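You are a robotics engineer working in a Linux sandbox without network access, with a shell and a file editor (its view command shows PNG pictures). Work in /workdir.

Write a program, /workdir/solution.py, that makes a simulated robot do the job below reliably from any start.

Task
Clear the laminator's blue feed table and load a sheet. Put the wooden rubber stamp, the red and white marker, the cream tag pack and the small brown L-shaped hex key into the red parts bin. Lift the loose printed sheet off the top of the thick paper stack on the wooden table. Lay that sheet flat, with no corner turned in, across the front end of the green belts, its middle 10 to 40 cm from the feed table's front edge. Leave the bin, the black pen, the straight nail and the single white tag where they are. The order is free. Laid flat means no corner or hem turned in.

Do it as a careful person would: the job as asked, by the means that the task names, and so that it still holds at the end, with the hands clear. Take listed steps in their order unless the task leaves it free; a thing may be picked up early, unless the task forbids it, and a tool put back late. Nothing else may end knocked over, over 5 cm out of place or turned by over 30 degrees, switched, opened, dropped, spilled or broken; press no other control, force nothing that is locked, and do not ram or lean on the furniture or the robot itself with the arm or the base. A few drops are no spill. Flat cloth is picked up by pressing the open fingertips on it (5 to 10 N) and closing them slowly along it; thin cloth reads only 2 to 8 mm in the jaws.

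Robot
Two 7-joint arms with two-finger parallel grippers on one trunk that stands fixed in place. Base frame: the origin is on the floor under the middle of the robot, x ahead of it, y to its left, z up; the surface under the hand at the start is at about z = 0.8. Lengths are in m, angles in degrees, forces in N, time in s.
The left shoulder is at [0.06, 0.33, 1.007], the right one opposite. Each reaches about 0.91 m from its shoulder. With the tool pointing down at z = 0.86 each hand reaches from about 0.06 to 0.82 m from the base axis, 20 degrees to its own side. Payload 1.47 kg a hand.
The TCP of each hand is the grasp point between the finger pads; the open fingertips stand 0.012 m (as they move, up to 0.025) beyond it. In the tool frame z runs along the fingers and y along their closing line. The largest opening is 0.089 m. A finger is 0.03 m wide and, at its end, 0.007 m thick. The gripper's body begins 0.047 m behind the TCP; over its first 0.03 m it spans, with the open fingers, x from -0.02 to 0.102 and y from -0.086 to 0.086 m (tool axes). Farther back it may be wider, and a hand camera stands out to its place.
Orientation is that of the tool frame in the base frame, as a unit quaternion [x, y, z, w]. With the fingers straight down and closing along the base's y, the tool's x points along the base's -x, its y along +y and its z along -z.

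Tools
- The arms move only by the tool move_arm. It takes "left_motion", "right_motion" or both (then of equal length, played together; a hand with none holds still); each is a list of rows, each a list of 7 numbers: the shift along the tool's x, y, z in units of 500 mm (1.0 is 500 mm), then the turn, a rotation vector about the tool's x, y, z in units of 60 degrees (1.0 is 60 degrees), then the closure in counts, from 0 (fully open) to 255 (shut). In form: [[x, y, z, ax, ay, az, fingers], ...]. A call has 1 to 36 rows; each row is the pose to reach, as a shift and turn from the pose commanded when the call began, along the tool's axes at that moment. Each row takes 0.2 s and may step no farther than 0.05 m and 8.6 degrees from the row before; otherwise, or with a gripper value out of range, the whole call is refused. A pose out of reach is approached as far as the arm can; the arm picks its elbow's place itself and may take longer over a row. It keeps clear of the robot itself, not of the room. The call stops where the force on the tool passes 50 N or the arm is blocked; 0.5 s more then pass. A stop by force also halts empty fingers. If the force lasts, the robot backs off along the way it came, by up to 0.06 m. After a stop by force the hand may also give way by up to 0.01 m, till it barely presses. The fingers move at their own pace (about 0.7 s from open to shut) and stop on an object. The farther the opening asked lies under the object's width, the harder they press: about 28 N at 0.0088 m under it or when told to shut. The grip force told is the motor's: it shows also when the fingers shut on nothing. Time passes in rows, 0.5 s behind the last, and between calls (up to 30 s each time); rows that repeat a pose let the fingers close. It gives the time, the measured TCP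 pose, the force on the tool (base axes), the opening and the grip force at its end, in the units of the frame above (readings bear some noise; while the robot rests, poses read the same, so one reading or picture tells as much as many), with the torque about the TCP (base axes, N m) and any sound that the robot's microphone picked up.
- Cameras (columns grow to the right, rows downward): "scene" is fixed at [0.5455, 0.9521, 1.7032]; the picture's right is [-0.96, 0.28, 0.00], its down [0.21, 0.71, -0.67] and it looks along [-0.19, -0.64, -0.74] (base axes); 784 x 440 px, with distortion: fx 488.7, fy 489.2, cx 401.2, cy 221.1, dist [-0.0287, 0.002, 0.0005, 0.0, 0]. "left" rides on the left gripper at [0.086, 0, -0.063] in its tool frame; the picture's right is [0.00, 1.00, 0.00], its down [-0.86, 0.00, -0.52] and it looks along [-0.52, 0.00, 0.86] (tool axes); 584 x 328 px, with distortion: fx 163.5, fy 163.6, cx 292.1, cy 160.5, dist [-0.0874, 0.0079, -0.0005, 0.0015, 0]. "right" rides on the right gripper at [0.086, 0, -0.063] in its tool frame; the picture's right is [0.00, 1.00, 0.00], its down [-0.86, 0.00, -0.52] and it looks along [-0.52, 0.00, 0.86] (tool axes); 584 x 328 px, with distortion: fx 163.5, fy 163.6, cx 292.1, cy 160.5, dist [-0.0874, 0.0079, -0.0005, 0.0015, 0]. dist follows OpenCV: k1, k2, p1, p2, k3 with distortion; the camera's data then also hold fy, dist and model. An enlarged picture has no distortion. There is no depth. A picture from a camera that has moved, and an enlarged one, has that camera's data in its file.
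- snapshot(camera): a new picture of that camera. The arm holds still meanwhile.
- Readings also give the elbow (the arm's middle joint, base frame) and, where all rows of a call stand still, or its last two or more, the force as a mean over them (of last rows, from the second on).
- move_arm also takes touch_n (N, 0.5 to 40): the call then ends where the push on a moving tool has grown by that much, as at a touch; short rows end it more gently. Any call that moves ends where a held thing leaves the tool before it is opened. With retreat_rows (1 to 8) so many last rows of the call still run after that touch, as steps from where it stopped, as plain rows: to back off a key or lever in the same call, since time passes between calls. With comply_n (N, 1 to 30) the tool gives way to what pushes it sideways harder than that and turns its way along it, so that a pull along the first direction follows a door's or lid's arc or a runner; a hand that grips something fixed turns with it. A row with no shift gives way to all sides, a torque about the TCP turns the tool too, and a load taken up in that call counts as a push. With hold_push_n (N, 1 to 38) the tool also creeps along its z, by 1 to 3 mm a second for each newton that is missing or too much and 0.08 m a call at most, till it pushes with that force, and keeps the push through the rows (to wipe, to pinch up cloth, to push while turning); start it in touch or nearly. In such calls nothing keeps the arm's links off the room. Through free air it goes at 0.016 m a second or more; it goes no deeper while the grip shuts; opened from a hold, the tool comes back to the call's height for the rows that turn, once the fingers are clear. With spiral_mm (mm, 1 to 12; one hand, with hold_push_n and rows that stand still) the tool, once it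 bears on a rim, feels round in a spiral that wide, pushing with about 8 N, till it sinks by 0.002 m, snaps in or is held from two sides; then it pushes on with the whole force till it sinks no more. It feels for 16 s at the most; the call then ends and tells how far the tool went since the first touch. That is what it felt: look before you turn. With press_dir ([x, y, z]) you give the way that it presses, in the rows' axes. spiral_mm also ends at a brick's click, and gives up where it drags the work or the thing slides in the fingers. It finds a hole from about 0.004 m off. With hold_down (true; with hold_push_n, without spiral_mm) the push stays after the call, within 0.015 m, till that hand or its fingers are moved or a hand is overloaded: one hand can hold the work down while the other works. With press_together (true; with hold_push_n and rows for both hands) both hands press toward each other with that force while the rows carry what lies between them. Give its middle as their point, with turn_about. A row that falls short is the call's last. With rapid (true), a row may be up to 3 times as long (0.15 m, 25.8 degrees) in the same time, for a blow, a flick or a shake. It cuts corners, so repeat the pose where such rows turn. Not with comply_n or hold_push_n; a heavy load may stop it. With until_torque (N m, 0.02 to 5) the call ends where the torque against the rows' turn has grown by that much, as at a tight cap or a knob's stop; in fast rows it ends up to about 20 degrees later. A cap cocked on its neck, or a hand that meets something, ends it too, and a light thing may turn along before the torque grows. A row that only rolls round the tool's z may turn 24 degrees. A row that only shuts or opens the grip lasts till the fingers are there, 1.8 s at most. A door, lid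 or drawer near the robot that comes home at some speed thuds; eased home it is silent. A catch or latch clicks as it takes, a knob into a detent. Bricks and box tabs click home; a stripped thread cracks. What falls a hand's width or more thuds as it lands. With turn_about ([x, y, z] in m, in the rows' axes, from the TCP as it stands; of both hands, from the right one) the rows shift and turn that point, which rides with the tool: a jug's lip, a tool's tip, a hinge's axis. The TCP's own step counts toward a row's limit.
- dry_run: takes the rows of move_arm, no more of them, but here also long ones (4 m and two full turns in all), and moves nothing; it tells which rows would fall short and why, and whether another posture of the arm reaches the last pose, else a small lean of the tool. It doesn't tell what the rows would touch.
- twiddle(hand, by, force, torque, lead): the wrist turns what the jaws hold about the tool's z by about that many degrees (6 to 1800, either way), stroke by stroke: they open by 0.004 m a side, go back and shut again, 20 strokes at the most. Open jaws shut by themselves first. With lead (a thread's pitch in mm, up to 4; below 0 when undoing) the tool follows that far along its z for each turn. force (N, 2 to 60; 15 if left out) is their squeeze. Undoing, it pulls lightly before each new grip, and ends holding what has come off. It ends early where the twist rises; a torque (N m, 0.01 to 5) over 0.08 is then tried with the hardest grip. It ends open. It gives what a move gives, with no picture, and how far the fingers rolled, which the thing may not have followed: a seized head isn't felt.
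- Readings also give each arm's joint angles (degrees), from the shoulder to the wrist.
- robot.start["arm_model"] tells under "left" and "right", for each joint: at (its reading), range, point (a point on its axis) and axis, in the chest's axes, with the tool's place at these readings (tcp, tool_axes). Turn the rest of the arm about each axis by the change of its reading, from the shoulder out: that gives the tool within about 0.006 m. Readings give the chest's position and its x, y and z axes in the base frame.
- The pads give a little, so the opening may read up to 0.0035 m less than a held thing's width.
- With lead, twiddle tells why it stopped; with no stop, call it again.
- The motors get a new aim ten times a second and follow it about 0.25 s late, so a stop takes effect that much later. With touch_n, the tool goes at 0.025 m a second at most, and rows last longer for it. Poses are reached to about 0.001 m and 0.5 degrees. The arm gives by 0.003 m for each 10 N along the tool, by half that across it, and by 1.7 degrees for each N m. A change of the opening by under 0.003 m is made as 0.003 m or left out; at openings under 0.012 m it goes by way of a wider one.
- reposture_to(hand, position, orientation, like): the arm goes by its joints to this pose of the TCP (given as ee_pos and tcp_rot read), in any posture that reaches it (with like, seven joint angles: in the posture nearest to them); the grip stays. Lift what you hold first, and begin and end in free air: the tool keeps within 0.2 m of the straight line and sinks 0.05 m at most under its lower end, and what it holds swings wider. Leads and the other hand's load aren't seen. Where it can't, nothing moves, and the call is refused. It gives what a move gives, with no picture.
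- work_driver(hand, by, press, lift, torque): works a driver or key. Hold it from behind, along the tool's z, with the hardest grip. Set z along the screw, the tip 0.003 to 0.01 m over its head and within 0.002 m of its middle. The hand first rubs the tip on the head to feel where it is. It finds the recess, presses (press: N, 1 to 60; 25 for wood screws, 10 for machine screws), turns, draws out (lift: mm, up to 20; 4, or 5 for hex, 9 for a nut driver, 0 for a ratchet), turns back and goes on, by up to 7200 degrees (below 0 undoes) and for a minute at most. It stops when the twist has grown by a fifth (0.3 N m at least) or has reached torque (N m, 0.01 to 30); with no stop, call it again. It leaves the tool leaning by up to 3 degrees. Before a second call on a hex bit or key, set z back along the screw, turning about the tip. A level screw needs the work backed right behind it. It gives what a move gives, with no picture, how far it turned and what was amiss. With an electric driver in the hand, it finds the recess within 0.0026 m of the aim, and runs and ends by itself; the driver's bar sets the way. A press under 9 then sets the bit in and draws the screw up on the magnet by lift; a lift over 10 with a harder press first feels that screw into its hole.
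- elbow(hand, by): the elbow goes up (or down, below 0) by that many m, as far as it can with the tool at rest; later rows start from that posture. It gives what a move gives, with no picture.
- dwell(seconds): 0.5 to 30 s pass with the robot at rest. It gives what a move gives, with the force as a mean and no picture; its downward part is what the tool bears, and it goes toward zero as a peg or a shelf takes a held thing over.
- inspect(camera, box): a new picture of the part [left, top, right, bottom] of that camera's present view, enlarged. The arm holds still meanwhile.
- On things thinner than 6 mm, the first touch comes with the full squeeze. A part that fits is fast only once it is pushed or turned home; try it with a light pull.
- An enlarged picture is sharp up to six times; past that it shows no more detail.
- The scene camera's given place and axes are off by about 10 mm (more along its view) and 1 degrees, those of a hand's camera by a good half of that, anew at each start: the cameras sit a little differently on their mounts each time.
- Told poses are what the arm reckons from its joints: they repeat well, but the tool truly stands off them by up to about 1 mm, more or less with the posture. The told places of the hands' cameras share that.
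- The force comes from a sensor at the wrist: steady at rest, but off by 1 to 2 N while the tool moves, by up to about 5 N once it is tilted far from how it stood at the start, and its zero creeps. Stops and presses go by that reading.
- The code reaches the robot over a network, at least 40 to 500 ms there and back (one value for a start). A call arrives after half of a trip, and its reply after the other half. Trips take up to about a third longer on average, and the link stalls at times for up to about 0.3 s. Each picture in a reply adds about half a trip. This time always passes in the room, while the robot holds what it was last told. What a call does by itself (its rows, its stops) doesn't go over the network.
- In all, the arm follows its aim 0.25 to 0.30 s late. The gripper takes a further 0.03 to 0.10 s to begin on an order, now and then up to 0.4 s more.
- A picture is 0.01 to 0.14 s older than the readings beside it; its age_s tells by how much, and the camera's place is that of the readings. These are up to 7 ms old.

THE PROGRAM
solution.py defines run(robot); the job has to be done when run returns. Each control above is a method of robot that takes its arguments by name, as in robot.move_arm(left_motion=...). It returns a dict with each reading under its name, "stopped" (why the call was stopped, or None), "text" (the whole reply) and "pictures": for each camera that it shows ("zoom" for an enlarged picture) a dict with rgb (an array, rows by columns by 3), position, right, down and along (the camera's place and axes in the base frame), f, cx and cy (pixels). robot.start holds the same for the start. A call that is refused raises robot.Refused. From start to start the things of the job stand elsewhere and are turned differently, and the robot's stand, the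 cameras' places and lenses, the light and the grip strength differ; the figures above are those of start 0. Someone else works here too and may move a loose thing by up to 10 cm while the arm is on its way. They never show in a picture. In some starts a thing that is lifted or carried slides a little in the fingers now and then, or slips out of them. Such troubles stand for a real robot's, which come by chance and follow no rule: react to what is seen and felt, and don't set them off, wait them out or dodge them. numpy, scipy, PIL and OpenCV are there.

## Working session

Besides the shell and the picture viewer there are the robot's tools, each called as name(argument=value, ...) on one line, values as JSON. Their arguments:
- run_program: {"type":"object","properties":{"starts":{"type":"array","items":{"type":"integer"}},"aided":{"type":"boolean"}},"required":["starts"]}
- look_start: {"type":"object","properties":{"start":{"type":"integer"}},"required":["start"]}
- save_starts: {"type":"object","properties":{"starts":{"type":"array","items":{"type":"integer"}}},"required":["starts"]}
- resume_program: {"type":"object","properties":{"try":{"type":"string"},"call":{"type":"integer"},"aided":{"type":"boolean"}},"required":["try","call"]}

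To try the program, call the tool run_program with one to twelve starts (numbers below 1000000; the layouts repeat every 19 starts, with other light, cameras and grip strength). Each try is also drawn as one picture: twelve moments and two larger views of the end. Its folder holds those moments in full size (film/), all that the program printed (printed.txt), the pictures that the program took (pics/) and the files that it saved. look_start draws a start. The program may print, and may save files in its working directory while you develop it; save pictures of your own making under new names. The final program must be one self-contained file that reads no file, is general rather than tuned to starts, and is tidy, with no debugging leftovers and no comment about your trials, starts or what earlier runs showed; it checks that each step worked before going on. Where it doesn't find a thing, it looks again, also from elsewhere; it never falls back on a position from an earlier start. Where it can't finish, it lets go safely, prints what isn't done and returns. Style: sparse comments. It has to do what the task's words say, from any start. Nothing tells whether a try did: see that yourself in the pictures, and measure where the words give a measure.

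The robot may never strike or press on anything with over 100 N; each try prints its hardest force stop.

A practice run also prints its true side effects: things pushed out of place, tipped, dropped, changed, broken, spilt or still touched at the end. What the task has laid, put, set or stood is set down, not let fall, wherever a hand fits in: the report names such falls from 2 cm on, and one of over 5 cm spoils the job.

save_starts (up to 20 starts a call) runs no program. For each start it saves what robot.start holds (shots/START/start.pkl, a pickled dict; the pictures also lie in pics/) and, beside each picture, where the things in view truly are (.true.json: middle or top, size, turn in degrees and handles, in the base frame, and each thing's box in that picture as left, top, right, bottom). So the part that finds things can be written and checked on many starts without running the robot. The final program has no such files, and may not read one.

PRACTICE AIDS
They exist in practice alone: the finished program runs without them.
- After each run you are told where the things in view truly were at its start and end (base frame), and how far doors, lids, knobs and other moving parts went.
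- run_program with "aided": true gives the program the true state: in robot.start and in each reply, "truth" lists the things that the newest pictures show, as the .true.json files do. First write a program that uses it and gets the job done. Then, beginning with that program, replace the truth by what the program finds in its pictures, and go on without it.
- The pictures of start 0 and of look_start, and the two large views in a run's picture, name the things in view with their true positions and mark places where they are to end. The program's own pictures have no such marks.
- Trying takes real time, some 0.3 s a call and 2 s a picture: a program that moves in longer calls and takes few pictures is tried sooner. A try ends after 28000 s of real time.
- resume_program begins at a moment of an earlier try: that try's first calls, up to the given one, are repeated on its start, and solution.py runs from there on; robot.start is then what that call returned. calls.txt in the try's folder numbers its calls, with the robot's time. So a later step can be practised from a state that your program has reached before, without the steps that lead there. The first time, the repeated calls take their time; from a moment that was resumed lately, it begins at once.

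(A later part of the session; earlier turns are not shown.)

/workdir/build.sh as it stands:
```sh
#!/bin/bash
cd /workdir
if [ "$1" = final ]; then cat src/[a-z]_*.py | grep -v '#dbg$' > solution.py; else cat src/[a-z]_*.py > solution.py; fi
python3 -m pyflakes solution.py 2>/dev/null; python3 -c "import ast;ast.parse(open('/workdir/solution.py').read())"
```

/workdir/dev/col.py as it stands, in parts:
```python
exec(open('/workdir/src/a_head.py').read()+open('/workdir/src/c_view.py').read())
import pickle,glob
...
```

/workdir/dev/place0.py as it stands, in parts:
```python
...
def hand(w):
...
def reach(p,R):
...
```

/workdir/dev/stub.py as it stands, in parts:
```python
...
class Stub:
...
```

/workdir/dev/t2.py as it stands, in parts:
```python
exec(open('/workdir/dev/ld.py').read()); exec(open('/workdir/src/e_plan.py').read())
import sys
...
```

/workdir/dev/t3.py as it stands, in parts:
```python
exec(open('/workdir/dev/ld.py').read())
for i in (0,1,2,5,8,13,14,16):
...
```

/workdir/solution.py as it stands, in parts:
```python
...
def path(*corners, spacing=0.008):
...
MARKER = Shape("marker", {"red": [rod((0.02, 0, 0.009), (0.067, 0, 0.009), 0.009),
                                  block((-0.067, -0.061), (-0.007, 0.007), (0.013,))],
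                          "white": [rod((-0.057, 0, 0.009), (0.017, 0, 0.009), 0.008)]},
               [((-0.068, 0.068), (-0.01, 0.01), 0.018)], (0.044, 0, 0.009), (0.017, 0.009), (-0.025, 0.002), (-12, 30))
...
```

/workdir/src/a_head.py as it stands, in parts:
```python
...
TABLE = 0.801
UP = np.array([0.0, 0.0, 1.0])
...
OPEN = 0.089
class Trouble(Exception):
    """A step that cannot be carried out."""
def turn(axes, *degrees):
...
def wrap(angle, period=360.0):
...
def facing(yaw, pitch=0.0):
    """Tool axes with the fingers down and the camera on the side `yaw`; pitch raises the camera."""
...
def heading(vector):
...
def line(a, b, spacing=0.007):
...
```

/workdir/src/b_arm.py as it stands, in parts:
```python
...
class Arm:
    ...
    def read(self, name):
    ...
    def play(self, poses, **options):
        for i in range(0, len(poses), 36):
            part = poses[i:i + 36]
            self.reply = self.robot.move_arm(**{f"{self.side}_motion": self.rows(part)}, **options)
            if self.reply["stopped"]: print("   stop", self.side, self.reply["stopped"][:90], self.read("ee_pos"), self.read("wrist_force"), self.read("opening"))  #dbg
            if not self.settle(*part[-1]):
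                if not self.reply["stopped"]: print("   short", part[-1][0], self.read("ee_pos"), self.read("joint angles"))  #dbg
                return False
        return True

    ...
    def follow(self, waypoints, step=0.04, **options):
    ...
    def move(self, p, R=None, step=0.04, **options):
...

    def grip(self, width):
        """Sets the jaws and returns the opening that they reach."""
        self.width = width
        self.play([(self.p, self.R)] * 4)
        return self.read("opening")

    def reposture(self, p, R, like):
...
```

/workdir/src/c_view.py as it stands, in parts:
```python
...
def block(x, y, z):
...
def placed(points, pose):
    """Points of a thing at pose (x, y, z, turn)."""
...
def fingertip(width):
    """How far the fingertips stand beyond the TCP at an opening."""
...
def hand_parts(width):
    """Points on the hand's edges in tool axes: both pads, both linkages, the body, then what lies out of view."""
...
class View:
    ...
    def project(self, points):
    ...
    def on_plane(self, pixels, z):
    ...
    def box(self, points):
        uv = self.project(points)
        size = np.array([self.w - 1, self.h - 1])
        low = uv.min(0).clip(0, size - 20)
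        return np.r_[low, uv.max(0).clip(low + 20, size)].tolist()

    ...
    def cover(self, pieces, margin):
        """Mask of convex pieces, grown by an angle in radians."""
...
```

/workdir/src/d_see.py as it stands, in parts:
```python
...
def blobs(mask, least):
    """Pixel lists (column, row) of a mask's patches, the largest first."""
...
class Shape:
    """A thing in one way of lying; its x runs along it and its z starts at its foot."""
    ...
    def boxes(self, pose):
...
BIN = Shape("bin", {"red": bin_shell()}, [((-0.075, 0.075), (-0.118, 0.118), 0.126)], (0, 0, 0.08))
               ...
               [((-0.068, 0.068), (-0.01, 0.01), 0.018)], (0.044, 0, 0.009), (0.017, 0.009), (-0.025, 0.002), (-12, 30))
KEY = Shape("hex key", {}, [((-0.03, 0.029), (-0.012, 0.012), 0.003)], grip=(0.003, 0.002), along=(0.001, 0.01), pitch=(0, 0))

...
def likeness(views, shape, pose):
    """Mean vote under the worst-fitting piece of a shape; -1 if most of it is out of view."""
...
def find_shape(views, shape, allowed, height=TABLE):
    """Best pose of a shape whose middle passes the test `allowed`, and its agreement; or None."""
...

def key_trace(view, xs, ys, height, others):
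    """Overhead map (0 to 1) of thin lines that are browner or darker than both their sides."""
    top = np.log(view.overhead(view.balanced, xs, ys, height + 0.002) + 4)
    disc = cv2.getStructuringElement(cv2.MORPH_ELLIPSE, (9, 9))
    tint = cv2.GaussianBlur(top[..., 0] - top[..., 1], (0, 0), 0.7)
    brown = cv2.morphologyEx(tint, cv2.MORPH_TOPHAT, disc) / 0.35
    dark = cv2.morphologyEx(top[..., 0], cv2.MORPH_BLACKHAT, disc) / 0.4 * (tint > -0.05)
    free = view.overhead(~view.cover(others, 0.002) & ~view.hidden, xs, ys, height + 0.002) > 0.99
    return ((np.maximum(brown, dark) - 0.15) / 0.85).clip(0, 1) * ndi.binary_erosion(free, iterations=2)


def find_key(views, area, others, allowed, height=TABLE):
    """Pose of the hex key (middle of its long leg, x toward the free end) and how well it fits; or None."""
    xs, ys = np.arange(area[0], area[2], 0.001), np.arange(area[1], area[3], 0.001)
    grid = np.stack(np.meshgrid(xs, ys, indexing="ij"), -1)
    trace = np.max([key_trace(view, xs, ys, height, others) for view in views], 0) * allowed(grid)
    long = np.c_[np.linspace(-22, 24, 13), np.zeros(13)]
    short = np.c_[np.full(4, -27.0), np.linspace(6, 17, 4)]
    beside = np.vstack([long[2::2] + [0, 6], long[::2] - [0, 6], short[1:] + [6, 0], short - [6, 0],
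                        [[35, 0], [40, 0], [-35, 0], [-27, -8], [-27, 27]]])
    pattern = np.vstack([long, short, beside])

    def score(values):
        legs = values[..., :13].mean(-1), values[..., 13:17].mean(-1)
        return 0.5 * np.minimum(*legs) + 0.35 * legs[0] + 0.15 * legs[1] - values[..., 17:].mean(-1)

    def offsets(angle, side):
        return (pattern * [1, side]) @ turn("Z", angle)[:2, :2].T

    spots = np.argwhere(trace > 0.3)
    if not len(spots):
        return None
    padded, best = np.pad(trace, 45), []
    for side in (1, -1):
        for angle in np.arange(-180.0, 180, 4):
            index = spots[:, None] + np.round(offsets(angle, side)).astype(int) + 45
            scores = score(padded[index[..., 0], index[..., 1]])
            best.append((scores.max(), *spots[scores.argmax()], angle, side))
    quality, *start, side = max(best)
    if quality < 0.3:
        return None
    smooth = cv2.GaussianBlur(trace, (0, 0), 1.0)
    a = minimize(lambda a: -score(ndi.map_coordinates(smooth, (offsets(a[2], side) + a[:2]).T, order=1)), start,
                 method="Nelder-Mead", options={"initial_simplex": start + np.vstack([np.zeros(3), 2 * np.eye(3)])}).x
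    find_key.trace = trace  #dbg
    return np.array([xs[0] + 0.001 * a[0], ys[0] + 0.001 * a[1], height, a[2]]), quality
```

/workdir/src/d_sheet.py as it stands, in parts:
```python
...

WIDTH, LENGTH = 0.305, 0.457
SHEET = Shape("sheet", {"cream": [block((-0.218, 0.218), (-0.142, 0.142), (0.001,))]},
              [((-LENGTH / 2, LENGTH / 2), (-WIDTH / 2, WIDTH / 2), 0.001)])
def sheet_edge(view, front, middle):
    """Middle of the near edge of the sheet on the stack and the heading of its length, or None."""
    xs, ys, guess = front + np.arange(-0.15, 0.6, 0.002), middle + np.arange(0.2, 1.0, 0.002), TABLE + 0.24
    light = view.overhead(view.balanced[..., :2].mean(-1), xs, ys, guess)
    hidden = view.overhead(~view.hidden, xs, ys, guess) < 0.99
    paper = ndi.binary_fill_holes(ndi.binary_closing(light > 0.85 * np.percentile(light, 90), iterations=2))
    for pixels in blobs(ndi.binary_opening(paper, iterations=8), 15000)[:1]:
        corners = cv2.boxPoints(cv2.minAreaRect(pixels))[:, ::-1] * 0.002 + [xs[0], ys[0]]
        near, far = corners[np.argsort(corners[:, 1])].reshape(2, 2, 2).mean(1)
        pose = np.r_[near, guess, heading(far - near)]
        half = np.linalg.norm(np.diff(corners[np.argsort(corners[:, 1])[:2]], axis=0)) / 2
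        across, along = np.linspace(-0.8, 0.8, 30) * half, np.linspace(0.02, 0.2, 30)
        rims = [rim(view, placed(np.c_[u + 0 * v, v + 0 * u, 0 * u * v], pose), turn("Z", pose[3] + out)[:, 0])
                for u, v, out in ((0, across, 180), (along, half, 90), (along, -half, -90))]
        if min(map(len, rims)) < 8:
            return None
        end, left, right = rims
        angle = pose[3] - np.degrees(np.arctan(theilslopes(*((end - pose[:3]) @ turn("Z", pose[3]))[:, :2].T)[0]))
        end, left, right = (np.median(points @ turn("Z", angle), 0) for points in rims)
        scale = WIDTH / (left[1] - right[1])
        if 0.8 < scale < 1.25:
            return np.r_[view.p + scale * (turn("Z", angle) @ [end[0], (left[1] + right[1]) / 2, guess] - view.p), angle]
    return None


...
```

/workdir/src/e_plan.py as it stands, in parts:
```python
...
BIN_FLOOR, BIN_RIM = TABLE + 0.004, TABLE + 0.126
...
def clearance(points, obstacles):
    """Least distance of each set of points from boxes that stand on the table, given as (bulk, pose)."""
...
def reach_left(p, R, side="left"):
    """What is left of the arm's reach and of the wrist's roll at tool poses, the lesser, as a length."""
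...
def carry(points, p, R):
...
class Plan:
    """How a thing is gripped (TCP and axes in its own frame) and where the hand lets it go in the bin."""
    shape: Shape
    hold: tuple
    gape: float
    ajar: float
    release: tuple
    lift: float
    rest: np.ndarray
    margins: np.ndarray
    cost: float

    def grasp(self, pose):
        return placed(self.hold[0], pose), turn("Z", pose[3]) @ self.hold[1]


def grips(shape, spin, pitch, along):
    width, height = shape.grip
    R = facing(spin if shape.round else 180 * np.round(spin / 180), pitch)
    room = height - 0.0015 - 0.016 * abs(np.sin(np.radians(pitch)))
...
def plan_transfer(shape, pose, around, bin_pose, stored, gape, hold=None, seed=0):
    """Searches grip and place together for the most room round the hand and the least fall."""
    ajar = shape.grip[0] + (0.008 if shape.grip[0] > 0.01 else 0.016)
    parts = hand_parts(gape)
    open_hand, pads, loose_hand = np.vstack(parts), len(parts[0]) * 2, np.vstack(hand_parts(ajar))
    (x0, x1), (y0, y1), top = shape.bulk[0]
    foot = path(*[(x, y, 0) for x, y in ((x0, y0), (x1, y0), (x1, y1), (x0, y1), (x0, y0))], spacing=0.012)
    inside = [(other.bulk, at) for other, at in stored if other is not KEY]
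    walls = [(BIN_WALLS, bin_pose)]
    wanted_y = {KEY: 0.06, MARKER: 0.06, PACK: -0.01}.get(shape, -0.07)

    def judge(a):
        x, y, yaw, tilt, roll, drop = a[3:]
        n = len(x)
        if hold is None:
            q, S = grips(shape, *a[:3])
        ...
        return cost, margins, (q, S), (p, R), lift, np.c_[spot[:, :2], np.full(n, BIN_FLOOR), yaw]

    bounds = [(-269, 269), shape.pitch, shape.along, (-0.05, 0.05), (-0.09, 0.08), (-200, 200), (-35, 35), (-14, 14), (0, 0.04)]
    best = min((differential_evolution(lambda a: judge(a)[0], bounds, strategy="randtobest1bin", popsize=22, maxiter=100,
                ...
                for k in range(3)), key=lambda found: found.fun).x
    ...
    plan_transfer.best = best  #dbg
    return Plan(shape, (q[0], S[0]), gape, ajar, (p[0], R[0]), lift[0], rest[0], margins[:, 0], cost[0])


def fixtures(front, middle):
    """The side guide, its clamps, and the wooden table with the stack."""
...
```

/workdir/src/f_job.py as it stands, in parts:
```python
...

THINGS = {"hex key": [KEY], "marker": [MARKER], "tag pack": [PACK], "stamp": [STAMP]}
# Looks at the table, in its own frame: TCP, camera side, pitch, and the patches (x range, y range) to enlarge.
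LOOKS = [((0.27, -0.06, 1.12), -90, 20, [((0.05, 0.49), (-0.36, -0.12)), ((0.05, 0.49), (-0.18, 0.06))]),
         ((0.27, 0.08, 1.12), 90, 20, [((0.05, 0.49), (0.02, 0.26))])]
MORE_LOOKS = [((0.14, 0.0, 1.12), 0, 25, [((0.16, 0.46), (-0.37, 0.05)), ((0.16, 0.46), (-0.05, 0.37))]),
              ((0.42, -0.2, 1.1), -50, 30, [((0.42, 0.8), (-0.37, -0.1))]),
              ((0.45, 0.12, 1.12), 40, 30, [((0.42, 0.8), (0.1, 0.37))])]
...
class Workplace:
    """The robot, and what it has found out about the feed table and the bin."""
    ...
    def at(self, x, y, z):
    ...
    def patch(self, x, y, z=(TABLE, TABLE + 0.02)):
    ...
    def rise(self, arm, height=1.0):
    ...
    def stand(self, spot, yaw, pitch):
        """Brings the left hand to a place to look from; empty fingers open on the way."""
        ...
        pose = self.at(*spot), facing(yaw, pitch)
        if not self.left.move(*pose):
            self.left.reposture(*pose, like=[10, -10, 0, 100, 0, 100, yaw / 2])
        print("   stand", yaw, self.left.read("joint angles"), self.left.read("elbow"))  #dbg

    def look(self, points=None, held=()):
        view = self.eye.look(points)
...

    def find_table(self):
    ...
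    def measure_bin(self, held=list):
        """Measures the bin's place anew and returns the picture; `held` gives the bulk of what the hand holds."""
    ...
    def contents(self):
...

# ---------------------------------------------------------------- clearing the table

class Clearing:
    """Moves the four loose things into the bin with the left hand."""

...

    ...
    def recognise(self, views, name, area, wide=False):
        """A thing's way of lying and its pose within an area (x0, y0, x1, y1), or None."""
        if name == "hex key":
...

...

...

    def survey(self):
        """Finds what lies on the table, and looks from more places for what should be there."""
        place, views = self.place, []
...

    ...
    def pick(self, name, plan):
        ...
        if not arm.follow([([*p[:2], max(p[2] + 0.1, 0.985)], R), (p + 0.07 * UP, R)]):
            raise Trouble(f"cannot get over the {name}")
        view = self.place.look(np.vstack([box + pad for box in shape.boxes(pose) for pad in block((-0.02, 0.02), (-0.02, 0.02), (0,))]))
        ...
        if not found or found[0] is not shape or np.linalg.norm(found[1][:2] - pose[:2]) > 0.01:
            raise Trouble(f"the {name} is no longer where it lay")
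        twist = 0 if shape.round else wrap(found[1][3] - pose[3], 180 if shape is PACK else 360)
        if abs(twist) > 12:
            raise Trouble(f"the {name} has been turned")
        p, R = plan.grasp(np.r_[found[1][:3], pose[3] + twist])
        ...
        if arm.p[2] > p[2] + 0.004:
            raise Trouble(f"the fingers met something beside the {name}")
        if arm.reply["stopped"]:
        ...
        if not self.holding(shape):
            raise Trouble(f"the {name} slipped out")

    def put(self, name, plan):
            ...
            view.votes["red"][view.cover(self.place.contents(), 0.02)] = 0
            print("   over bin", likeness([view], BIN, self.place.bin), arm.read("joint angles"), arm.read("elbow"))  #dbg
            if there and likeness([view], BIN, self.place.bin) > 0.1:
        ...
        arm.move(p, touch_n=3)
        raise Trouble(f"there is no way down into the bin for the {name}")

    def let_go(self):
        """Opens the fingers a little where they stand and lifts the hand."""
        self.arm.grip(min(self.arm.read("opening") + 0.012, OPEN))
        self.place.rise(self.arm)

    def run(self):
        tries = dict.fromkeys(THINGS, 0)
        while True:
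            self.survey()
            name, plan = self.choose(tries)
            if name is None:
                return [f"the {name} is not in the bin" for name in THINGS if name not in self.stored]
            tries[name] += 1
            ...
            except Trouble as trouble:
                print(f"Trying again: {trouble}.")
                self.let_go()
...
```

View /workdir/m.png

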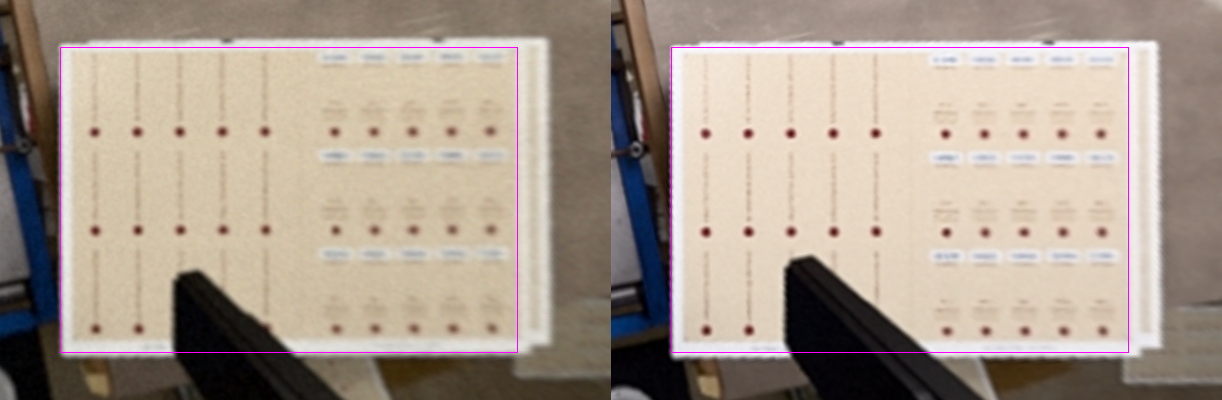

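```bash
cd /workdir && python3 - <<'EOF'
import re
def sub(f,a,b,n=1):
    s=open(f).read(); assert a in s,(f,a); open(f,'w').write(s.replace(a,b,n))
sub('src/d_sheet.py','WIDTH, LENGTH = 0.305, 0.457','WIDTH, LENGTH = 0.312, 0.457')
sub('src/d_sheet.py','iterations=8), 15000)','iterations=8), 24000)')
# key: origin at the grip, line-only fallback
sub('src/d_see.py','KEY = Shape("hex key", {}, [((-0.03, 0.029), (-0.012, 0.012), 0.003)], grip=(0.003, 0.002), along=(0.001, 0.01), pitch=(0, 0))',
 'KEY = Shape("hex key", {}, [((-0.01, 0.049), (-0.012, 0.012), 0.003)], grip=(0.0215, 0.002), pitch=(0, 0))')
s=open('src/d_see.py').read()
i=s.index('def find_key(')
s=s[:i]+'''def find_key(views, area, others, allowed, height=TABLE):
    """Pose of the hex key: its origin lies inside the bend, its x along the long leg. None if there is none."""
    xs, ys = np.arange(area[0], area[2], 0.001), np.arange(area[1], area[3], 0.001)
    grid = np.stack(np.meshgrid(xs, ys, indexing="ij"), -1)
    trace = np.max([key_trace(view, xs, ys, height, others) for view in views], 0) * allowed(grid)
    spots, padded, smooth = np.argwhere(trace > 0.3), np.pad(trace, 45), cv2.GaussianBlur(trace, (0, 0), 1.0)
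    long = np.c_[np.linspace(-22, 24, 13), np.zeros(13)]
    short = np.c_[np.full(4, -27.0), np.linspace(6, 17, 4)]
    beside = np.vstack([long[2::2] + [0, 6], long[::2] - [0, 6], short[1:] + [6, 0], short - [6, 0],
                        [[35, 0], [40, 0], [-35, 0], [-27, -8], [-27, 27]]])
    pattern = np.vstack([long, short, beside])

    def score(values, side):
        """Side 0 stands for a key whose short leg points up."""
        first, second = values[..., :13].mean(-1), values[..., 13:17].mean(-1)
        if side == 0:
            return 0.6 * np.percentile(values[..., :13], 20, axis=-1) - 2 * values[..., 17:].mean(-1)
        return 0.5 * np.minimum(first, second) + 0.35 * first + 0.15 * second - values[..., 17:].mean(-1)

    def offsets(angle, side):
        return (pattern * [1, side or 1]) @ turn("Z", angle)[:2, :2].T

    if not len(spots):
        return None
    best = []
    for side in (1, -1, 0):
        for angle in np.arange(-180.0, 180, 4):
            index = spots[:, None] + np.round(offsets(angle, side)).astype(int) + 45
            scores = score(padded[index[..., 0], index[..., 1]], side)
            best.append((scores.max(), *spots[scores.argmax()], angle, side))
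    quality, *start, side = max(best)
    print("   key quality", round(quality, 2), side)  #dbg
    if quality < 0.3:
        return None
    a = minimize(lambda a: -score(ndi.map_coordinates(smooth, (offsets(a[2], side) + a[:2]).T, order=1), side), start,
                 method="Nelder-Mead", options={"initial_simplex": start + np.vstack([np.zeros(3), 2 * np.eye(3)])}).x
    middle = np.array([xs[0] + 0.001 * a[0], ys[0] + 0.001 * a[1], height, a[2]])
    return np.r_[placed(np.array([-0.02, 0.009 * side, 0]), middle), a[2]]


'''
open('src/d_see.py','w').write(s)
sub('src/e_plan.py','ajar = shape.grip[0] + (0.008 if shape.grip[0] > 0.01 else 0.016)','ajar = shape.grip[0] + 0.008')
sub('src/e_plan.py','''    inside = [(other''','''    foot = np.vstack([foot, line((x0, 0, 0), (x1, 0, 0), 0.012)])
    inside = [(other''')
sub('src/e_plan.py','''    lift: float
''','''    lift: float                     # height above the release at which all is clear of the rim
    free: float                     # height down to which there is ample room
''')
sub('src/e_plan.py','''        return placed(self.hold[0], pose), turn("Z", pose[3]) @ self.hold[1]
''','''        return placed(self.hold[0], pose), turn("Z", pose[3]) @ self.hold[1]

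    def room(self, pose, obstacles):
        p, R = self.grasp(pose)
        return clearance(carry(np.vstack(hand_parts(self.gape)), p[None], R[None]), obstacles)[0]
''')
sub('src/e_plan.py','''    return Plan(shape, (q[0], S[0]), gape, ajar, (p[0], R[0]), lift[0], rest[0], margins[:, 0], cost[0])''',
'''    heights = np.arange(0.035, lift[0], 0.005)
    moving = carry(np.vstack([loose_hand, (foot - q[0]) @ S[0]]), p + heights[:, None] * UP, R)
    free = heights[clearance(moving, walls + inside) < 0.009].max(initial=0.03) + 0.005
    return Plan(shape, (q[0], S[0]), gape, ajar, (p[0], R[0]), lift[0], free, rest[0], margins[:, 0], cost[0])''')

s=open('src/f_job.py').read()
i=s.index('# ---------------------------------------------------------------- clearing the table')
open('src/f_job.py','w').write(s[:i])
sub('src/f_job.py','''        if not self.left.move(*pose):
            self.left.reposture(*pose, like=[10, -10, 0, 100, 0, 100, yaw / 2])
''','''        if not self.left.move(*pose) or (yaw == -90 and abs(self.left.read("joint angles")[2]) > 60):
            self.left.reposture(*pose, like=[20, -10, 0, 105, 0, 85, yaw])
''')
EOF
cat > src/g_clear.py <<'EOF'
# ---------------------------------------------------------------- clearing the table

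class Clearing:
    """Moves the four loose things into the bin with the left hand."""

    def __init__(self, place):
        self.place, self.arm = place, place.left
        self.lying = {}             # shape and pose of what is on the table
        self.stored = {}            # the same for what is in the bin, in the bin's frame

    def on_table(self, points, wide=False):
        x, y = points[..., 0] - self.place.front, points[..., 1] - self.place.middle
        bin_x, bin_y = np.moveaxis(abs(points[..., :2] - self.place.bin[:2]), -1, 0)
        return (x > 0.02) & (y > -0.37) & (y < (0.37 if wide else 0.245)) & ((bin_x > 0.075) | (bin_y > 0.118))

    def on_plate(self, points):
        x, y = points[..., 0] - self.place.front, points[..., 1] - self.place.middle
        return self.on_table(points) & (x > 0.096) & (y < 0.238) & (y > -0.35)

    def in_bin(self, points):
        inside = abs((points[..., :2] - self.place.bin[:2]) @ turn("Z", self.place.bin[3])[:2, :2])
        return (inside[..., 0] < 0.066) & (inside[..., 1] < 0.106)

    def bin_contents(self, besides=None):
        return [(shape, pose + self.place.bin) for name, (shape, pose) in self.stored.items() if name != besides]

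    def neighbours(self, name):
        return [(shape.bulk, pose) for other, (shape, pose) in self.lying.items() if other != name and shape is not KEY]

    def recognise(self, views, name, area, wide=False):
        """A thing's way of lying and its pose within an area (x0, y0, x1, y1), or None."""
        if name == "hex key":
            others = [box for other, (shape, pose) in self.lying.items() if other != name for box in shape.boxes(pose)]
            pose = find_key(views, area, others + BIN.boxes(self.place.bin), self.on_plate)
            return None if pose is None else (KEY, pose)
        for view in views:
            view.votes["red"][view.cover(BIN.boxes(self.place.bin), 0.005)] = 0

        def allowed(pose):
            return self.on_table(pose, wide) and area[0] < pose[0] < area[2] and area[1] < pose[1] < area[3]

        found = [(match[1], shape, match[0]) for shape in THINGS[name] if (match := find_shape(views, shape, allowed))]
        return max(found, key=lambda item: item[0])[1:] if found else None

    def survey(self):
        """Finds what lies on the table, and looks from more places for what should be there."""
        place, views = self.place, []
        area = [*place.at(0.02, -0.37, 0)[:2], *place.at(0.8, 0.37, 0)[:2]]
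        for looks in (LOOKS[::-1] if self.arm.R[1, 0] > 0 else LOOKS, MORE_LOOKS):
            for spot, yaw, pitch, patches in looks:
                place.stand(spot, yaw, pitch)
                views += [place.look(place.patch(*patch)) for patch in patches]
            self.lying = {}
            for name in reversed(THINGS):
                found = self.recognise(views, name, area, looks is MORE_LOOKS)
                if found:
                    self.lying[name] = found
            print("survey", {name: (shape.name, pose) for name, (shape, pose) in self.lying.items()})  #dbg
            if all(name in self.lying or name in self.stored for name in THINGS):
                break
        for name in self.lying:
            self.stored.pop(name, None)

    def check_bin(self, name):
        """Looks into the bin and notes where the thing has come to rest, if it shows there."""
        view, shape = self.place.measure_bin(), THINGS[name][0]
        others = [box for other, pose in self.bin_contents(name) if other is not KEY for box in other.boxes(pose)]
        if shape is KEY:
            pose = find_key([view], np.r_[self.place.bin[:2] - 0.13, self.place.bin[:2] + 0.13], others, self.in_bin, BIN_FLOOR)
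        else:
            colour, pose = list(shape.parts)[-1], None
            shown = ndi.binary_closing(view.classes[colour] & ~view.hidden & ~view.cover(others, 0.0), iterations=2)
            points = view.on_plane(np.vstack([np.argwhere(shown)[:, ::-1], [[0, 0]]]), BIN_FLOOR + shape.anchor[2])
            points = points[self.in_bin(points) & view.cover(self.place.contents(), 0.03)[shown].tolist().__class__(...)]
        print("   in bin", name, pose)  #dbg
        if pose is not None:
            self.stored[name] = shape, pose - self.place.bin

    def plan(self, name, seed, hold=None, gape=None, blocked=()):
        shape, pose = self.lying[name]
        around = self.neighbours(name) + [(BIN.bulk, self.place.bin), fixtures(self.place.front, self.place.middle)]
        for spare in (0.018, 0.011):
            plan = plan_transfer(shape, pose, around, self.place.bin, self.bin_contents(name) + list(blocked),
                                 gape or min(shape.grip[0] + spare, OPEN), hold, seed)
            print("plan", name, np.round(plan_transfer.best * [1, 1, 1e3, 1e3, 1e3, 1, 1, 1, 1e3]), np.round(plan.margins * 1000), round(plan.cost, 2), plan.free)  #dbg
            if plan.margins[0] > 0.004:
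                break
        return plan

    def choose(self, tries):
        """The first thing that no other one hems in; those that failed often come last."""
        plans = {}
        for name in sorted((name for name in THINGS if name in self.lying and tries[name] < 9), key=lambda name: tries[name] // 3):
            plans[name] = self.plan(name, tries[name])
            if plans[name].room(self.lying[name][1], self.neighbours(name)) > 0.004:
                return name, plans[name]
        return max(plans.items(), key=lambda item: item[1].margins[0], default=(None, None))

    def check_hold(self, name, shape, complaint="slipped out"):
        least = 0.001 if shape is KEY else shape.grip[0] - 0.006
        if not least < self.arm.read("opening") < shape.grip[0] + 0.006:
            raise Trouble(f"the {name} {complaint}")

    def held(self, plan):
        axes = self.arm.R @ plan.hold[1].T
        return [(box - plan.hold[0]) @ axes.T + self.arm.p for box in plan.shape.boxes(np.zeros(4))]

    def aim(self, name, plan):
        """Brings the hand over a thing, measures it from close by, and returns the pose to grip it in."""
        arm, (shape, pose) = self.arm, self.lying[name]
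        p, R = plan.grasp(pose)
        self.place.rise(arm)
        arm.width = plan.gape
        if not arm.follow([([*p[:2], max(p[2] + 0.1, 0.985)], R), (p + 0.07 * UP, R)]):
            raise Trouble(f"cannot get over the {name}")
        view = self.place.look(np.vstack(shape.boxes(pose))[:, None] + block((-0.02, 0.02), (-0.02, 0.02), (0,)))
        found = self.recognise([view], name, np.r_[pose[:2] - 0.075, pose[:2] + 0.075], wide=True)
        print("close", name, found and (found[1] - pose) * [1000, 1000, 1000, 1])  #dbg
        if not found or found[0] is not shape or np.linalg.norm(found[1][:2] - pose[:2]) > 0.01:
            raise Trouble(f"the {name} is no longer where it lay")
        twist = 0 if shape.round else wrap(found[1][3] - pose[3], 180 if name == "tag pack" else 360)
        if abs(twist) > 12:
            raise Trouble(f"the {name} has been turned")
        return plan.grasp(np.r_[found[1][:3], pose[3] + twist])

    def pick(self, name, plan):
        arm, shape = self.arm, plan.shape
        p, R = self.aim(name, plan)
        arm.move(p + 0.05 * UP, R)
        if arm.move(p + 0.004 * UP, touch_n=6):
            arm.move(p - (0.008 if shape is KEY else 0) * UP, step=0.001, touch_n=3)
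        print("   down", arm.p - p, arm.read("wrist_force"))  #dbg
        if arm.p[2] > p[2] + 0.004:
            raise Trouble(f"the fingers met something beside the {name}")
        if shape is KEY:
            # The pads only reach so thin a thing while the fingertips bear on the table.
            arm.play([(arm.p, arm.R)] * 4, hold_push_n=7)
            arm.grip(0.0, hold_push_n=7)
        else:
            if arm.reply["stopped"]:
                arm.move([*p[:2], arm.p[2] + 0.001], R)
            arm.grip(0.0)
        print("   gripped", arm.p - p, arm.read("opening"), arm.read("wrist_force"))  #dbg
        self.check_hold(name, shape, "was missed")
        arm.move(p + 0.02 * UP, R, step=0.01)
        self.check_hold(name, shape)
        arm.move(p + (BIN_RIM + 0.02 - TABLE) * UP, step=0.03)
        print("   lifted", arm.read("opening"), arm.read("joint angles"), arm.read("elbow"))  #dbg
        self.check_hold(name, shape)

    def bin_is_there(self, plan):
        view = self.place.look(None, self.held(plan))
        view.votes["red"][view.cover(self.place.contents(), 0.02)] = 0
        print("   over bin", likeness([view], BIN, self.place.bin), self.arm.read("joint angles"), self.arm.read("elbow"))  #dbg
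        return likeness([view], BIN, self.place.bin) > 0.1

    def put(self, name, plan):
        arm, shape, blocked = self.arm, plan.shape, []
        for attempt in range(4):
            p, R = plan.release
            top = p + plan.lift * UP
            there = arm.follow([([*arm.p[:2], max(arm.p[2], top[2] + 0.005)], arm.R), (top + 0.005 * UP, R)], step=0.03)
            self.check_hold(name, shape)
            if there and self.bin_is_there(plan):
                if arm.move(p + plan.free * UP, step=0.02) and arm.move(p + 0.012 * UP, touch_n=5):
                    arm.move(p, step=0.002, touch_n=3)
                print("   put", arm.p - p, arm.read("opening"), arm.read("wrist_force"))  #dbg
                self.check_hold(name, shape)
                if arm.p[2] < p[2] + 0.022:
                    arm.grip(plan.ajar)
                    self.stored[name] = shape, plan.rest - self.place.bin
                    arm.move(arm.p + 0.03 * UP, step=0.008)
                    arm.move(top + 0.02 * UP, R)
                    return
                blocked.append((shape, plan.rest))
            self.place.measure_bin(lambda: self.held(plan))
            self.check_hold(name, shape)
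            plan = self.plan(name, attempt + 1, plan.hold, plan.gape, blocked)
        p, R = plan.grasp(self.lying[name][1])
        arm.follow([([*p[:2], 1.0], R), (p + 0.06 * UP, R)])
        raise Trouble(f"there is no way down into the bin for the {name}")

    def run(self):
        """Returns what is left undone."""
        tries = dict.fromkeys(THINGS, 0)
        while True:
            self.survey()
            name, plan = self.choose(tries)
            if name is None:
                return [f"the {name} is not in the bin" for name in THINGS if name not in self.stored]
            tries[name] += 1
            try:
                self.pick(name, plan)
                self.put(name, plan)
            except Trouble as trouble:
                print(f"Trying again: {trouble}.")
                self.place.let_go()
            self.check_bin(name)


EOF
python3 - <<'EOF'
def sub(f,a,b,n=1):
    s=open(f).read(); assert a in s,(f,a); open(f,'w').write(s.replace(a,b,n))
f='/workdir/src/g_clear.py'
s=open(f).read()
i=s.index("            colour, pose = list(shape.parts)[-1], None"); j=s.index('        print("   in bin"')
s=s[:i]+'''            hollow = view.cover(self.place.contents(), 0.02) & ~view.cover(others, 0.0)
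            pose = patch_pose(view, hollow & (view.votes[list(shape.parts)[-1]] > 0), BIN_FLOOR, shape.anchor[2])
'''+s[j:]
s=s.replace("        if pose is not None:\n            self.stored[name] = shape, pose - self.place.bin","        if pose is not None and self.in_bin(pose):\n            self.stored[name] = shape, pose - self.place.bin")
open(f,'w').write(s)
sub('/workdir/src/d_see.py','def key_trace(','''def patch_pose(view, mask, floor, height):
    """Middle and long direction of a mask's largest patch, taken to lie at a height above a floor; or None."""
    for pixels in blobs(ndi.binary_opening(ndi.binary_closing(mask, iterations=2)), 60)[:1]:
        points = view.on_plane(pixels, floor + height)[:, :2]
        spread, axes = np.linalg.eigh(np.cov(points.T))
        if spread[0] > 0.0025 ** 2 and spread[1] > 0.008 ** 2:
            return np.r_[points.mean(0), floor, heading(axes[:, 1])]
    return None


def key_trace(''')
sub('/workdir/src/c_view.py','uv = self.project(points)\n        size','uv = self.project(points).reshape(-1, 2)\n        size')
sub('/workdir/src/b_arm.py','''    def grip(self, width):
        """Sets the jaws and returns the opening that they reach."""
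        self.width = width
        self.play([(self.p, self.R)] * 4)
        return self.read("opening")
''','''    def grip(self, width, **options):
        self.width = width
        self.play([(self.p, self.R)] * 6, **options)
''')
sub('/workdir/src/f_job.py','''    def look(self, points=None''','''    def let_go(self):
        """Sets down what the left hand may hold, opens it a little and lifts it."""
        arm = self.left
        if not arm.width and arm.read("opening") > 0.0008:
            arm.move([*arm.p[:2], TABLE + 0.025], touch_n=2)
        arm.grip(min(arm.read("opening") + 0.012, OPEN))
        self.rise(arm)

    def look(self, points=None''')
EOF
cat > src/h_load.py <<'EOF'
# ---------------------------------------------------------------- loading the sheet

STACK_LOOKS = [((0.25, 0.3, 1.3), 0, 20), ((0.2, 0.4, 1.32), 0, 30), ((0.22, 0.42, 1.3), 50, 30)]
BELT_LOOKS = [((0.2, 0.0, 1.18), 0, 30), ((0.27, -0.06, 1.15), -90, 20)]
LAST_DIP = 62


def dipped(dip, yaw=0.0):
    """Tool axes for holding the sheet: the fingers point toward +y and dip below the level."""
    return turn("ZX", yaw, 90 - dip) @ facing(0)


class Loading:
    """Takes the sheet by the end that overhangs the stack and lays it on the belts with the left hand."""

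    def __init__(self, place):
        self.place, self.arm = place, place.left

    def goal(self):
        """The sheet's place: well onto the belts, short of the bin, and where the hand still reaches its end."""
        place = self.place
        pose = np.r_[place.at(0.245, -0.008, TABLE), 90.0]
        pose[0] = max(min(pose[0], BIN.boxes(place.bin)[0][:, 0].min() - WIDTH / 2 - 0.025), place.front + 0.13)
        while pose[0] > place.front + 0.17 and reach_left(*self.arc(pose)[-1]) < 0.02:
            pose[0] -= 0.005
        return pose

    def arc(self, goal):
        """Poses that tip the hanging sheet over its far edge till it lies; it stays nearly taut, so it cannot curl under."""
        poses = []
        for angle in (85, 75, 60, 45, 30, 15, 5):
            chord = (LENGTH - 0.002 - 0.014 * (1 - angle / 90)) * turn("X", -angle) @ [0, -1, 0]
            poses.append((goal[:3] + [0, LENGTH / 2, 0] + chord, dipped(np.clip(angle + 40, LAST_DIP, 80))))
        return poses

    def find_edge(self):
        for look in STACK_LOOKS:
            self.place.stand(*look)
            edge = sheet_edge(self.place.look(), self.place.front, self.place.middle)
            print("edge", edge)  #dbg
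            if edge is not None:
                return edge
        raise Trouble("the sheet is not in sight on the stack")

    def check_hold(self, complaint="slipped out"):
        if not 0.0006 < self.arm.read("opening") < 0.005:
            raise Trouble(f"the sheet {complaint}")

    def pinch(self, edge):
        arm, place, R = self.arm, self.place, dipped(0, edge[3] - 90)
        arm.width = 0.045
        arm.move(place.at(0.22, 0.1, 1.15), facing(0))
        arm.reposture(place.at(0.22, 0.15, 1.15), R, like=[20, 0, 0, 110, -70, 115, 40])
        if not arm.move(edge[:3] - 0.07 * R[:, 2], R):
            raise Trouble("cannot get to the sheet's edge")
        if not arm.move(edge[:3], touch_n=3):
            arm.move(arm.p - 0.006 * R[:, 2], R)
        arm.grip(0.0)
        print("   pinched", arm.p - edge[:3], arm.read("opening"), arm.read("wrist_force"))  #dbg
        self.check_hold("was missed")

    def lay(self, goal):
        arm, x = self.arm, goal[0] - self.place.front
        arm.move(arm.p + 0.04 * UP, step=0.012)
        self.check_hold()
        lift = [(self.place.at(x, y, z), dipped(dip)) for y, z, dip in ((0.32, 1.3, 0), (0.27, 1.45, 0), (0.17, 1.43, 0))]
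        hang = [(self.place.at(x, y, z), dipped(dip)) for y, z, dip in ((0.15, 1.33, 25), (0.17, 1.275, 65))]
        for poses, step in ((lift, 0.025), (hang, 0.02), (self.arc(goal), 0.018)):
            arm.follow(poses, step)
            print("   sheet", arm.p - poses[-1][0], arm.read("opening"), arm.read("joint angles"))  #dbg
            self.check_hold()
        if arm.p[2] > TABLE + 0.06:
            raise Trouble("the hand does not get down with the sheet")
        arm.grip(0.03)
        arm.move(arm.p + [0, -0.025, 0.01], dipped(80), step=0.006)
        arm.move([*arm.p[:2], 1.0], facing(0))

    def back_off(self):
        """Takes the hand away from the stack, or sets the sheet's edge down if it still holds it."""
        arm = self.arm
        if arm.R[2, 2] > -0.3 and arm.p[2] < 1.1:
            arm.grip(0.045)
            arm.move(arm.p - 0.08 * arm.R[:, 2])
            arm.move(self.place.at(0.22, 0.15, 1.15))
        else:
            self.place.let_go()
        arm.move(self.place.at(0.22, 0.1, 1.15), facing(0))

    def find_laid(self):
        """Pose of the sheet if it lies spread out on the feed table, or None."""
        place, views = self.place, []
        for look in BELT_LOOKS:
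            place.stand(*look)
            views.append(place.look(place.patch((0.0, 0.5), (-0.37, 0.33))))
            found = find_shape(views, SHEET, lambda pose: pose[0] > place.front and abs(pose[1] - place.middle) < 0.3)
            print("laid", found, found and likeness(views, SHEET, found[0]))  #dbg
            if found:
                return np.r_[found[0][:3], 90 + wrap(found[0][3] - 90, 180)]
        return None

    def lies_well(self, pose):
        corners = SHEET.boxes(pose)[0]
        return (0.12 < pose[0] - self.place.front < 0.36 and abs(pose[3] - 90) < 10 and abs(pose[1] - self.place.middle) < 0.06
                and corners[:, 1].max() < self.place.middle + 0.255)

    def slide(self, pose, goal):
        """Shifts the lying sheet with the open fingertips."""
        arm, twist = self.arm, goal[3] - pose[3]
        p, R = pose[:3] + fingertip(OPEN) * UP, facing(-twist / 2)
        arm.move(p + 0.12 * UP, R)
        arm.move(p - 0.006 * UP, touch_n=4)
        if arm.p[2] < p[2] + 0.01:
            arm.move([*goal[:2], arm.p[2]], turn("Z", twist) @ R, step=0.006, hold_push_n=6)
        self.place.rise(arm)

    def run(self):
        """Returns what is left undone."""
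        pose = None
        for _ in range(6):
            if pose is not None:
                self.slide(pose, self.goal())
            else:
                edge = self.find_edge()
                try:
                    self.pinch(edge)
                    self.lay(self.goal())
                except Trouble as trouble:
                    print(f"Trying again: {trouble}.")
                    self.back_off()
            pose = self.find_laid()
            if pose is not None and self.lies_well(pose):
                return []
        return ["the sheet does not lie flat across the belts"]


EOF
cat > src/z_run.py <<'EOF'
def run(robot):
    import sys; sys.stdout = open("log.txt", "w", 1); np.set_printoptions(precision=4, suppress=True, linewidth=200)  #dbg
    place = Workplace(robot)
    undone = ["the table is not cleared", "the sheet is not laid"]
    try:
        place.find_table()
        undone[:1] = Clearing(place).run()
        undone[-1:] = Loading(place).run()
    except (Trouble, robot.Refused) as trouble:
        print(f"Stopped: {trouble}.")
        place.let_go()
    place.rise(place.left, 1.1)
    print("Not done: " + "; ".join(undone) + "." if undone else "Done.")
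EOF
./build.sh; cat dev/stub.py | head -40
cat > dev/sm.sh <<'EOF'
#!/bin/bash
# short summary of the logs of a run index
for d in /workdir/runs/$1_*; do echo "== $(basename $d)"; grep -E "Trying|Stopped|Not done|Done|short|Error|50 N|left the tool" $d/log.txt | cut -c1-${2:-170}; done
EOF
chmod +x dev/sm.sh
```

```text
import pickle,json,runpy,sys,numpy as np,os
from scipy.spatial.transform import Rotation as Rot
class Stub:
    class Refused(Exception): pass
    def __init__(s,i=0):
        s.start=pickle.load(open(f'/workdir/shots/{i}/start.pkl','rb'))
        s.start['truth']=json.load(open(f'/workdir/shots/{i}/pics/000_left.true.json'))['things']
        s.st=dict(s.start)
    def move_arm(s,**k):
        for h in('left','right'):
            if h+'_motion' in k:
                rows=np.array(json.loads(json.dumps(k[h+'_motion']))); assert rows.shape[1]==7 and len(rows)<=36
                a=np.vstack([np.zeros(7),rows]); assert np.linalg.norm(np.diff(a[:,:3],axis=0),axis=1).max()<=0.1001
                r=Rot.from_rotvec(a[:,3:6]*60,degrees=True); assert np.degrees((r[:-1].inv()*r[1:]).magnitude()).max()<8.6
                R=Rot.from_quat(s.st[h+'_tcp_rot'])
                s.st[h+'_ee_pos']=list(s.st[h+'_ee_pos']+R.apply(rows[-1,:3]*0.5)); s.st[h+'_tcp_rot']=list((R*r[-1]).as_quat())
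        return dict(s.st)
    def reposture_to(s,hand,position,orientation,like=None):
        s.st[hand+'_ee_pos']=position; s.st[hand+'_tcp_rot']=orientation; return dict(s.st)
    def snapshot(s,camera): return dict(s.st)
    def inspect(s,camera,box): json.dumps(box); return {**s.st,'pictures':{'zoom':s.start['pictures'][camera]}}
if __name__=='__main__':
    os.makedirs('/tmp/stub',exist_ok=True); os.chdir('/tmp/stub')
    runpy.run_path('/workdir/solution.py')['run'](Stub())
```

```bash
cd /workdir && cat > dev/t4.py <<'EOF'
import sys; sys.path.insert(0,'/workdir/dev')
from stub import Stub
exec(open('/workdir/solution.py').read())
np.set_printoptions(precision=3,suppress=True,linewidth=200)
for f,m in ((0.24,0.065),(0.19,0.115),(0.19,0.215)):
    r=Stub(); place=Workplace(r); place.front,place.middle=f,m; place.bin=np.array([f+0.54,m-0.005,TABLE,0])
    L=Loading(place); g=L.goal(); x=g[0]-f
    P=[(place.at(x, y, z), dipped(dip)) for y, z, dip in ((0.32, 1.3, 0), (0.27, 1.45, 0), (0.17, 1.43, 0),(0.15, 1.33, 25), (0.17, 1.275, 65))]+L.arc(g)
    P+=[(place.at(*s),facing(y,p)) for s,y,p in STACK_LOOKS+BELT_LOOKS]
    print(g,np.array([reach_left(*q) for q in P])*1000)
r.st['left_opening']=0.0015
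L.pinch(np.array([0.44,0.58,1.043,101.5])); L.lay(g); L.slide(g+[0.02,0.03,0,10],g); L.back_off()
c=Clearing(place); c.lying={'hex key':(KEY,np.array([0.4,0.1,TABLE,30])),'marker':(MARKER,np.array([0.45,0.2,TABLE,30]))}
n,pl=c.choose(dict.fromkeys(THINGS,0)); c.aim=lambda n,pl: pl.grasp(c.lying[n][1]); c.bin_is_there=lambda p:True
c.pick(n,pl); c.put(n,pl); print(c.stored); place.measure_bin=lambda:place.look(); c.check_bin('hex key'); c.check_bin('marker')
EOF
python3 dev/t4.py
```

```text
[ 0.41   0.057  0.801 90.   ] [141.069 100.772  62.29   45.253  48.844  70.935  63.708  59.019  60.196  33.822  11.156  15.19   75.662 106.726 106.698 115.109  80.516]
[ 0.435  0.107  0.801 90.   ] [134.358 106.285  76.202  60.611  52.21   67.073  65.097  67.76   75.586  57.454  39.758  44.681  93.398 109.9   123.798 116.915  94.509]
[ 0.435  0.207  0.801 90.   ] [121.336 127.543 120.386 106.545  72.758  73.748  82.661 101.124 120.602 113.208 109.285 108.259  73.212  73.899 101.143 130.787  83.629]
   pinched [0. 0. 0.] 0.0015 [0.0, 0.0, 0.0]
   sheet [0. 0. 0.] 0.0015 [77.2, -32.3, -27.6, 84.7, -17.3, 123.3, -136.3]
   sheet [0. 0. 0.] 0.0015 [77.2, -32.3, -27.6, 84.7, -17.3, 123.3, -136.3]
   sheet [0. 0. 0.] 0.0015 [77.2, -32.3, -27.6, 84.7, -17.3, 123.3, -136.3]
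plan hex key [ -6.   0.   0.   7.  34. -61.  -1.   6.   0.] [18.  8. 27. 29.] 0.2 0.06999999999999999
   down [ 0.     0.    -0.008] [0.0, 0.0, 0.0]
   gripped [ 0.     0.    -0.008] 0.0015 [0.0, 0.0, 0.0]
   lifted 0.0015 [77.2, -32.3, -27.6, 84.7, -17.3, 123.3, -136.3] [0.058, 0.4501, 1.28]
   put [0. 0. 0.] 0.0015 [0.0, 0.0, 0.0]
{'hex key': (Shape(name='hex key', parts={}, bulk=[((-0.01, 0.049), (-0.012, 0.012), 0.003)], anchor=(0, 0, 0), grip=(0.0215, 0.002), along=(0, 0), pitch=(0, 0), round=False), array([  0.007,   0.034,   0.004, -61.473]))}
   key quality 0.06 -1
   in bin hex key None
   in bin marker [  0.725   0.268   0.805 179.944]
```

```bash
cd /workdir && sed -i 's/reach_left(\*self.arc(pose)\[-1\]) < 0.02/reach_left(*self.arc(pose)[-1]) < 0.008/' src/h_load.py && ./build.sh
```

```text
(no output)
```

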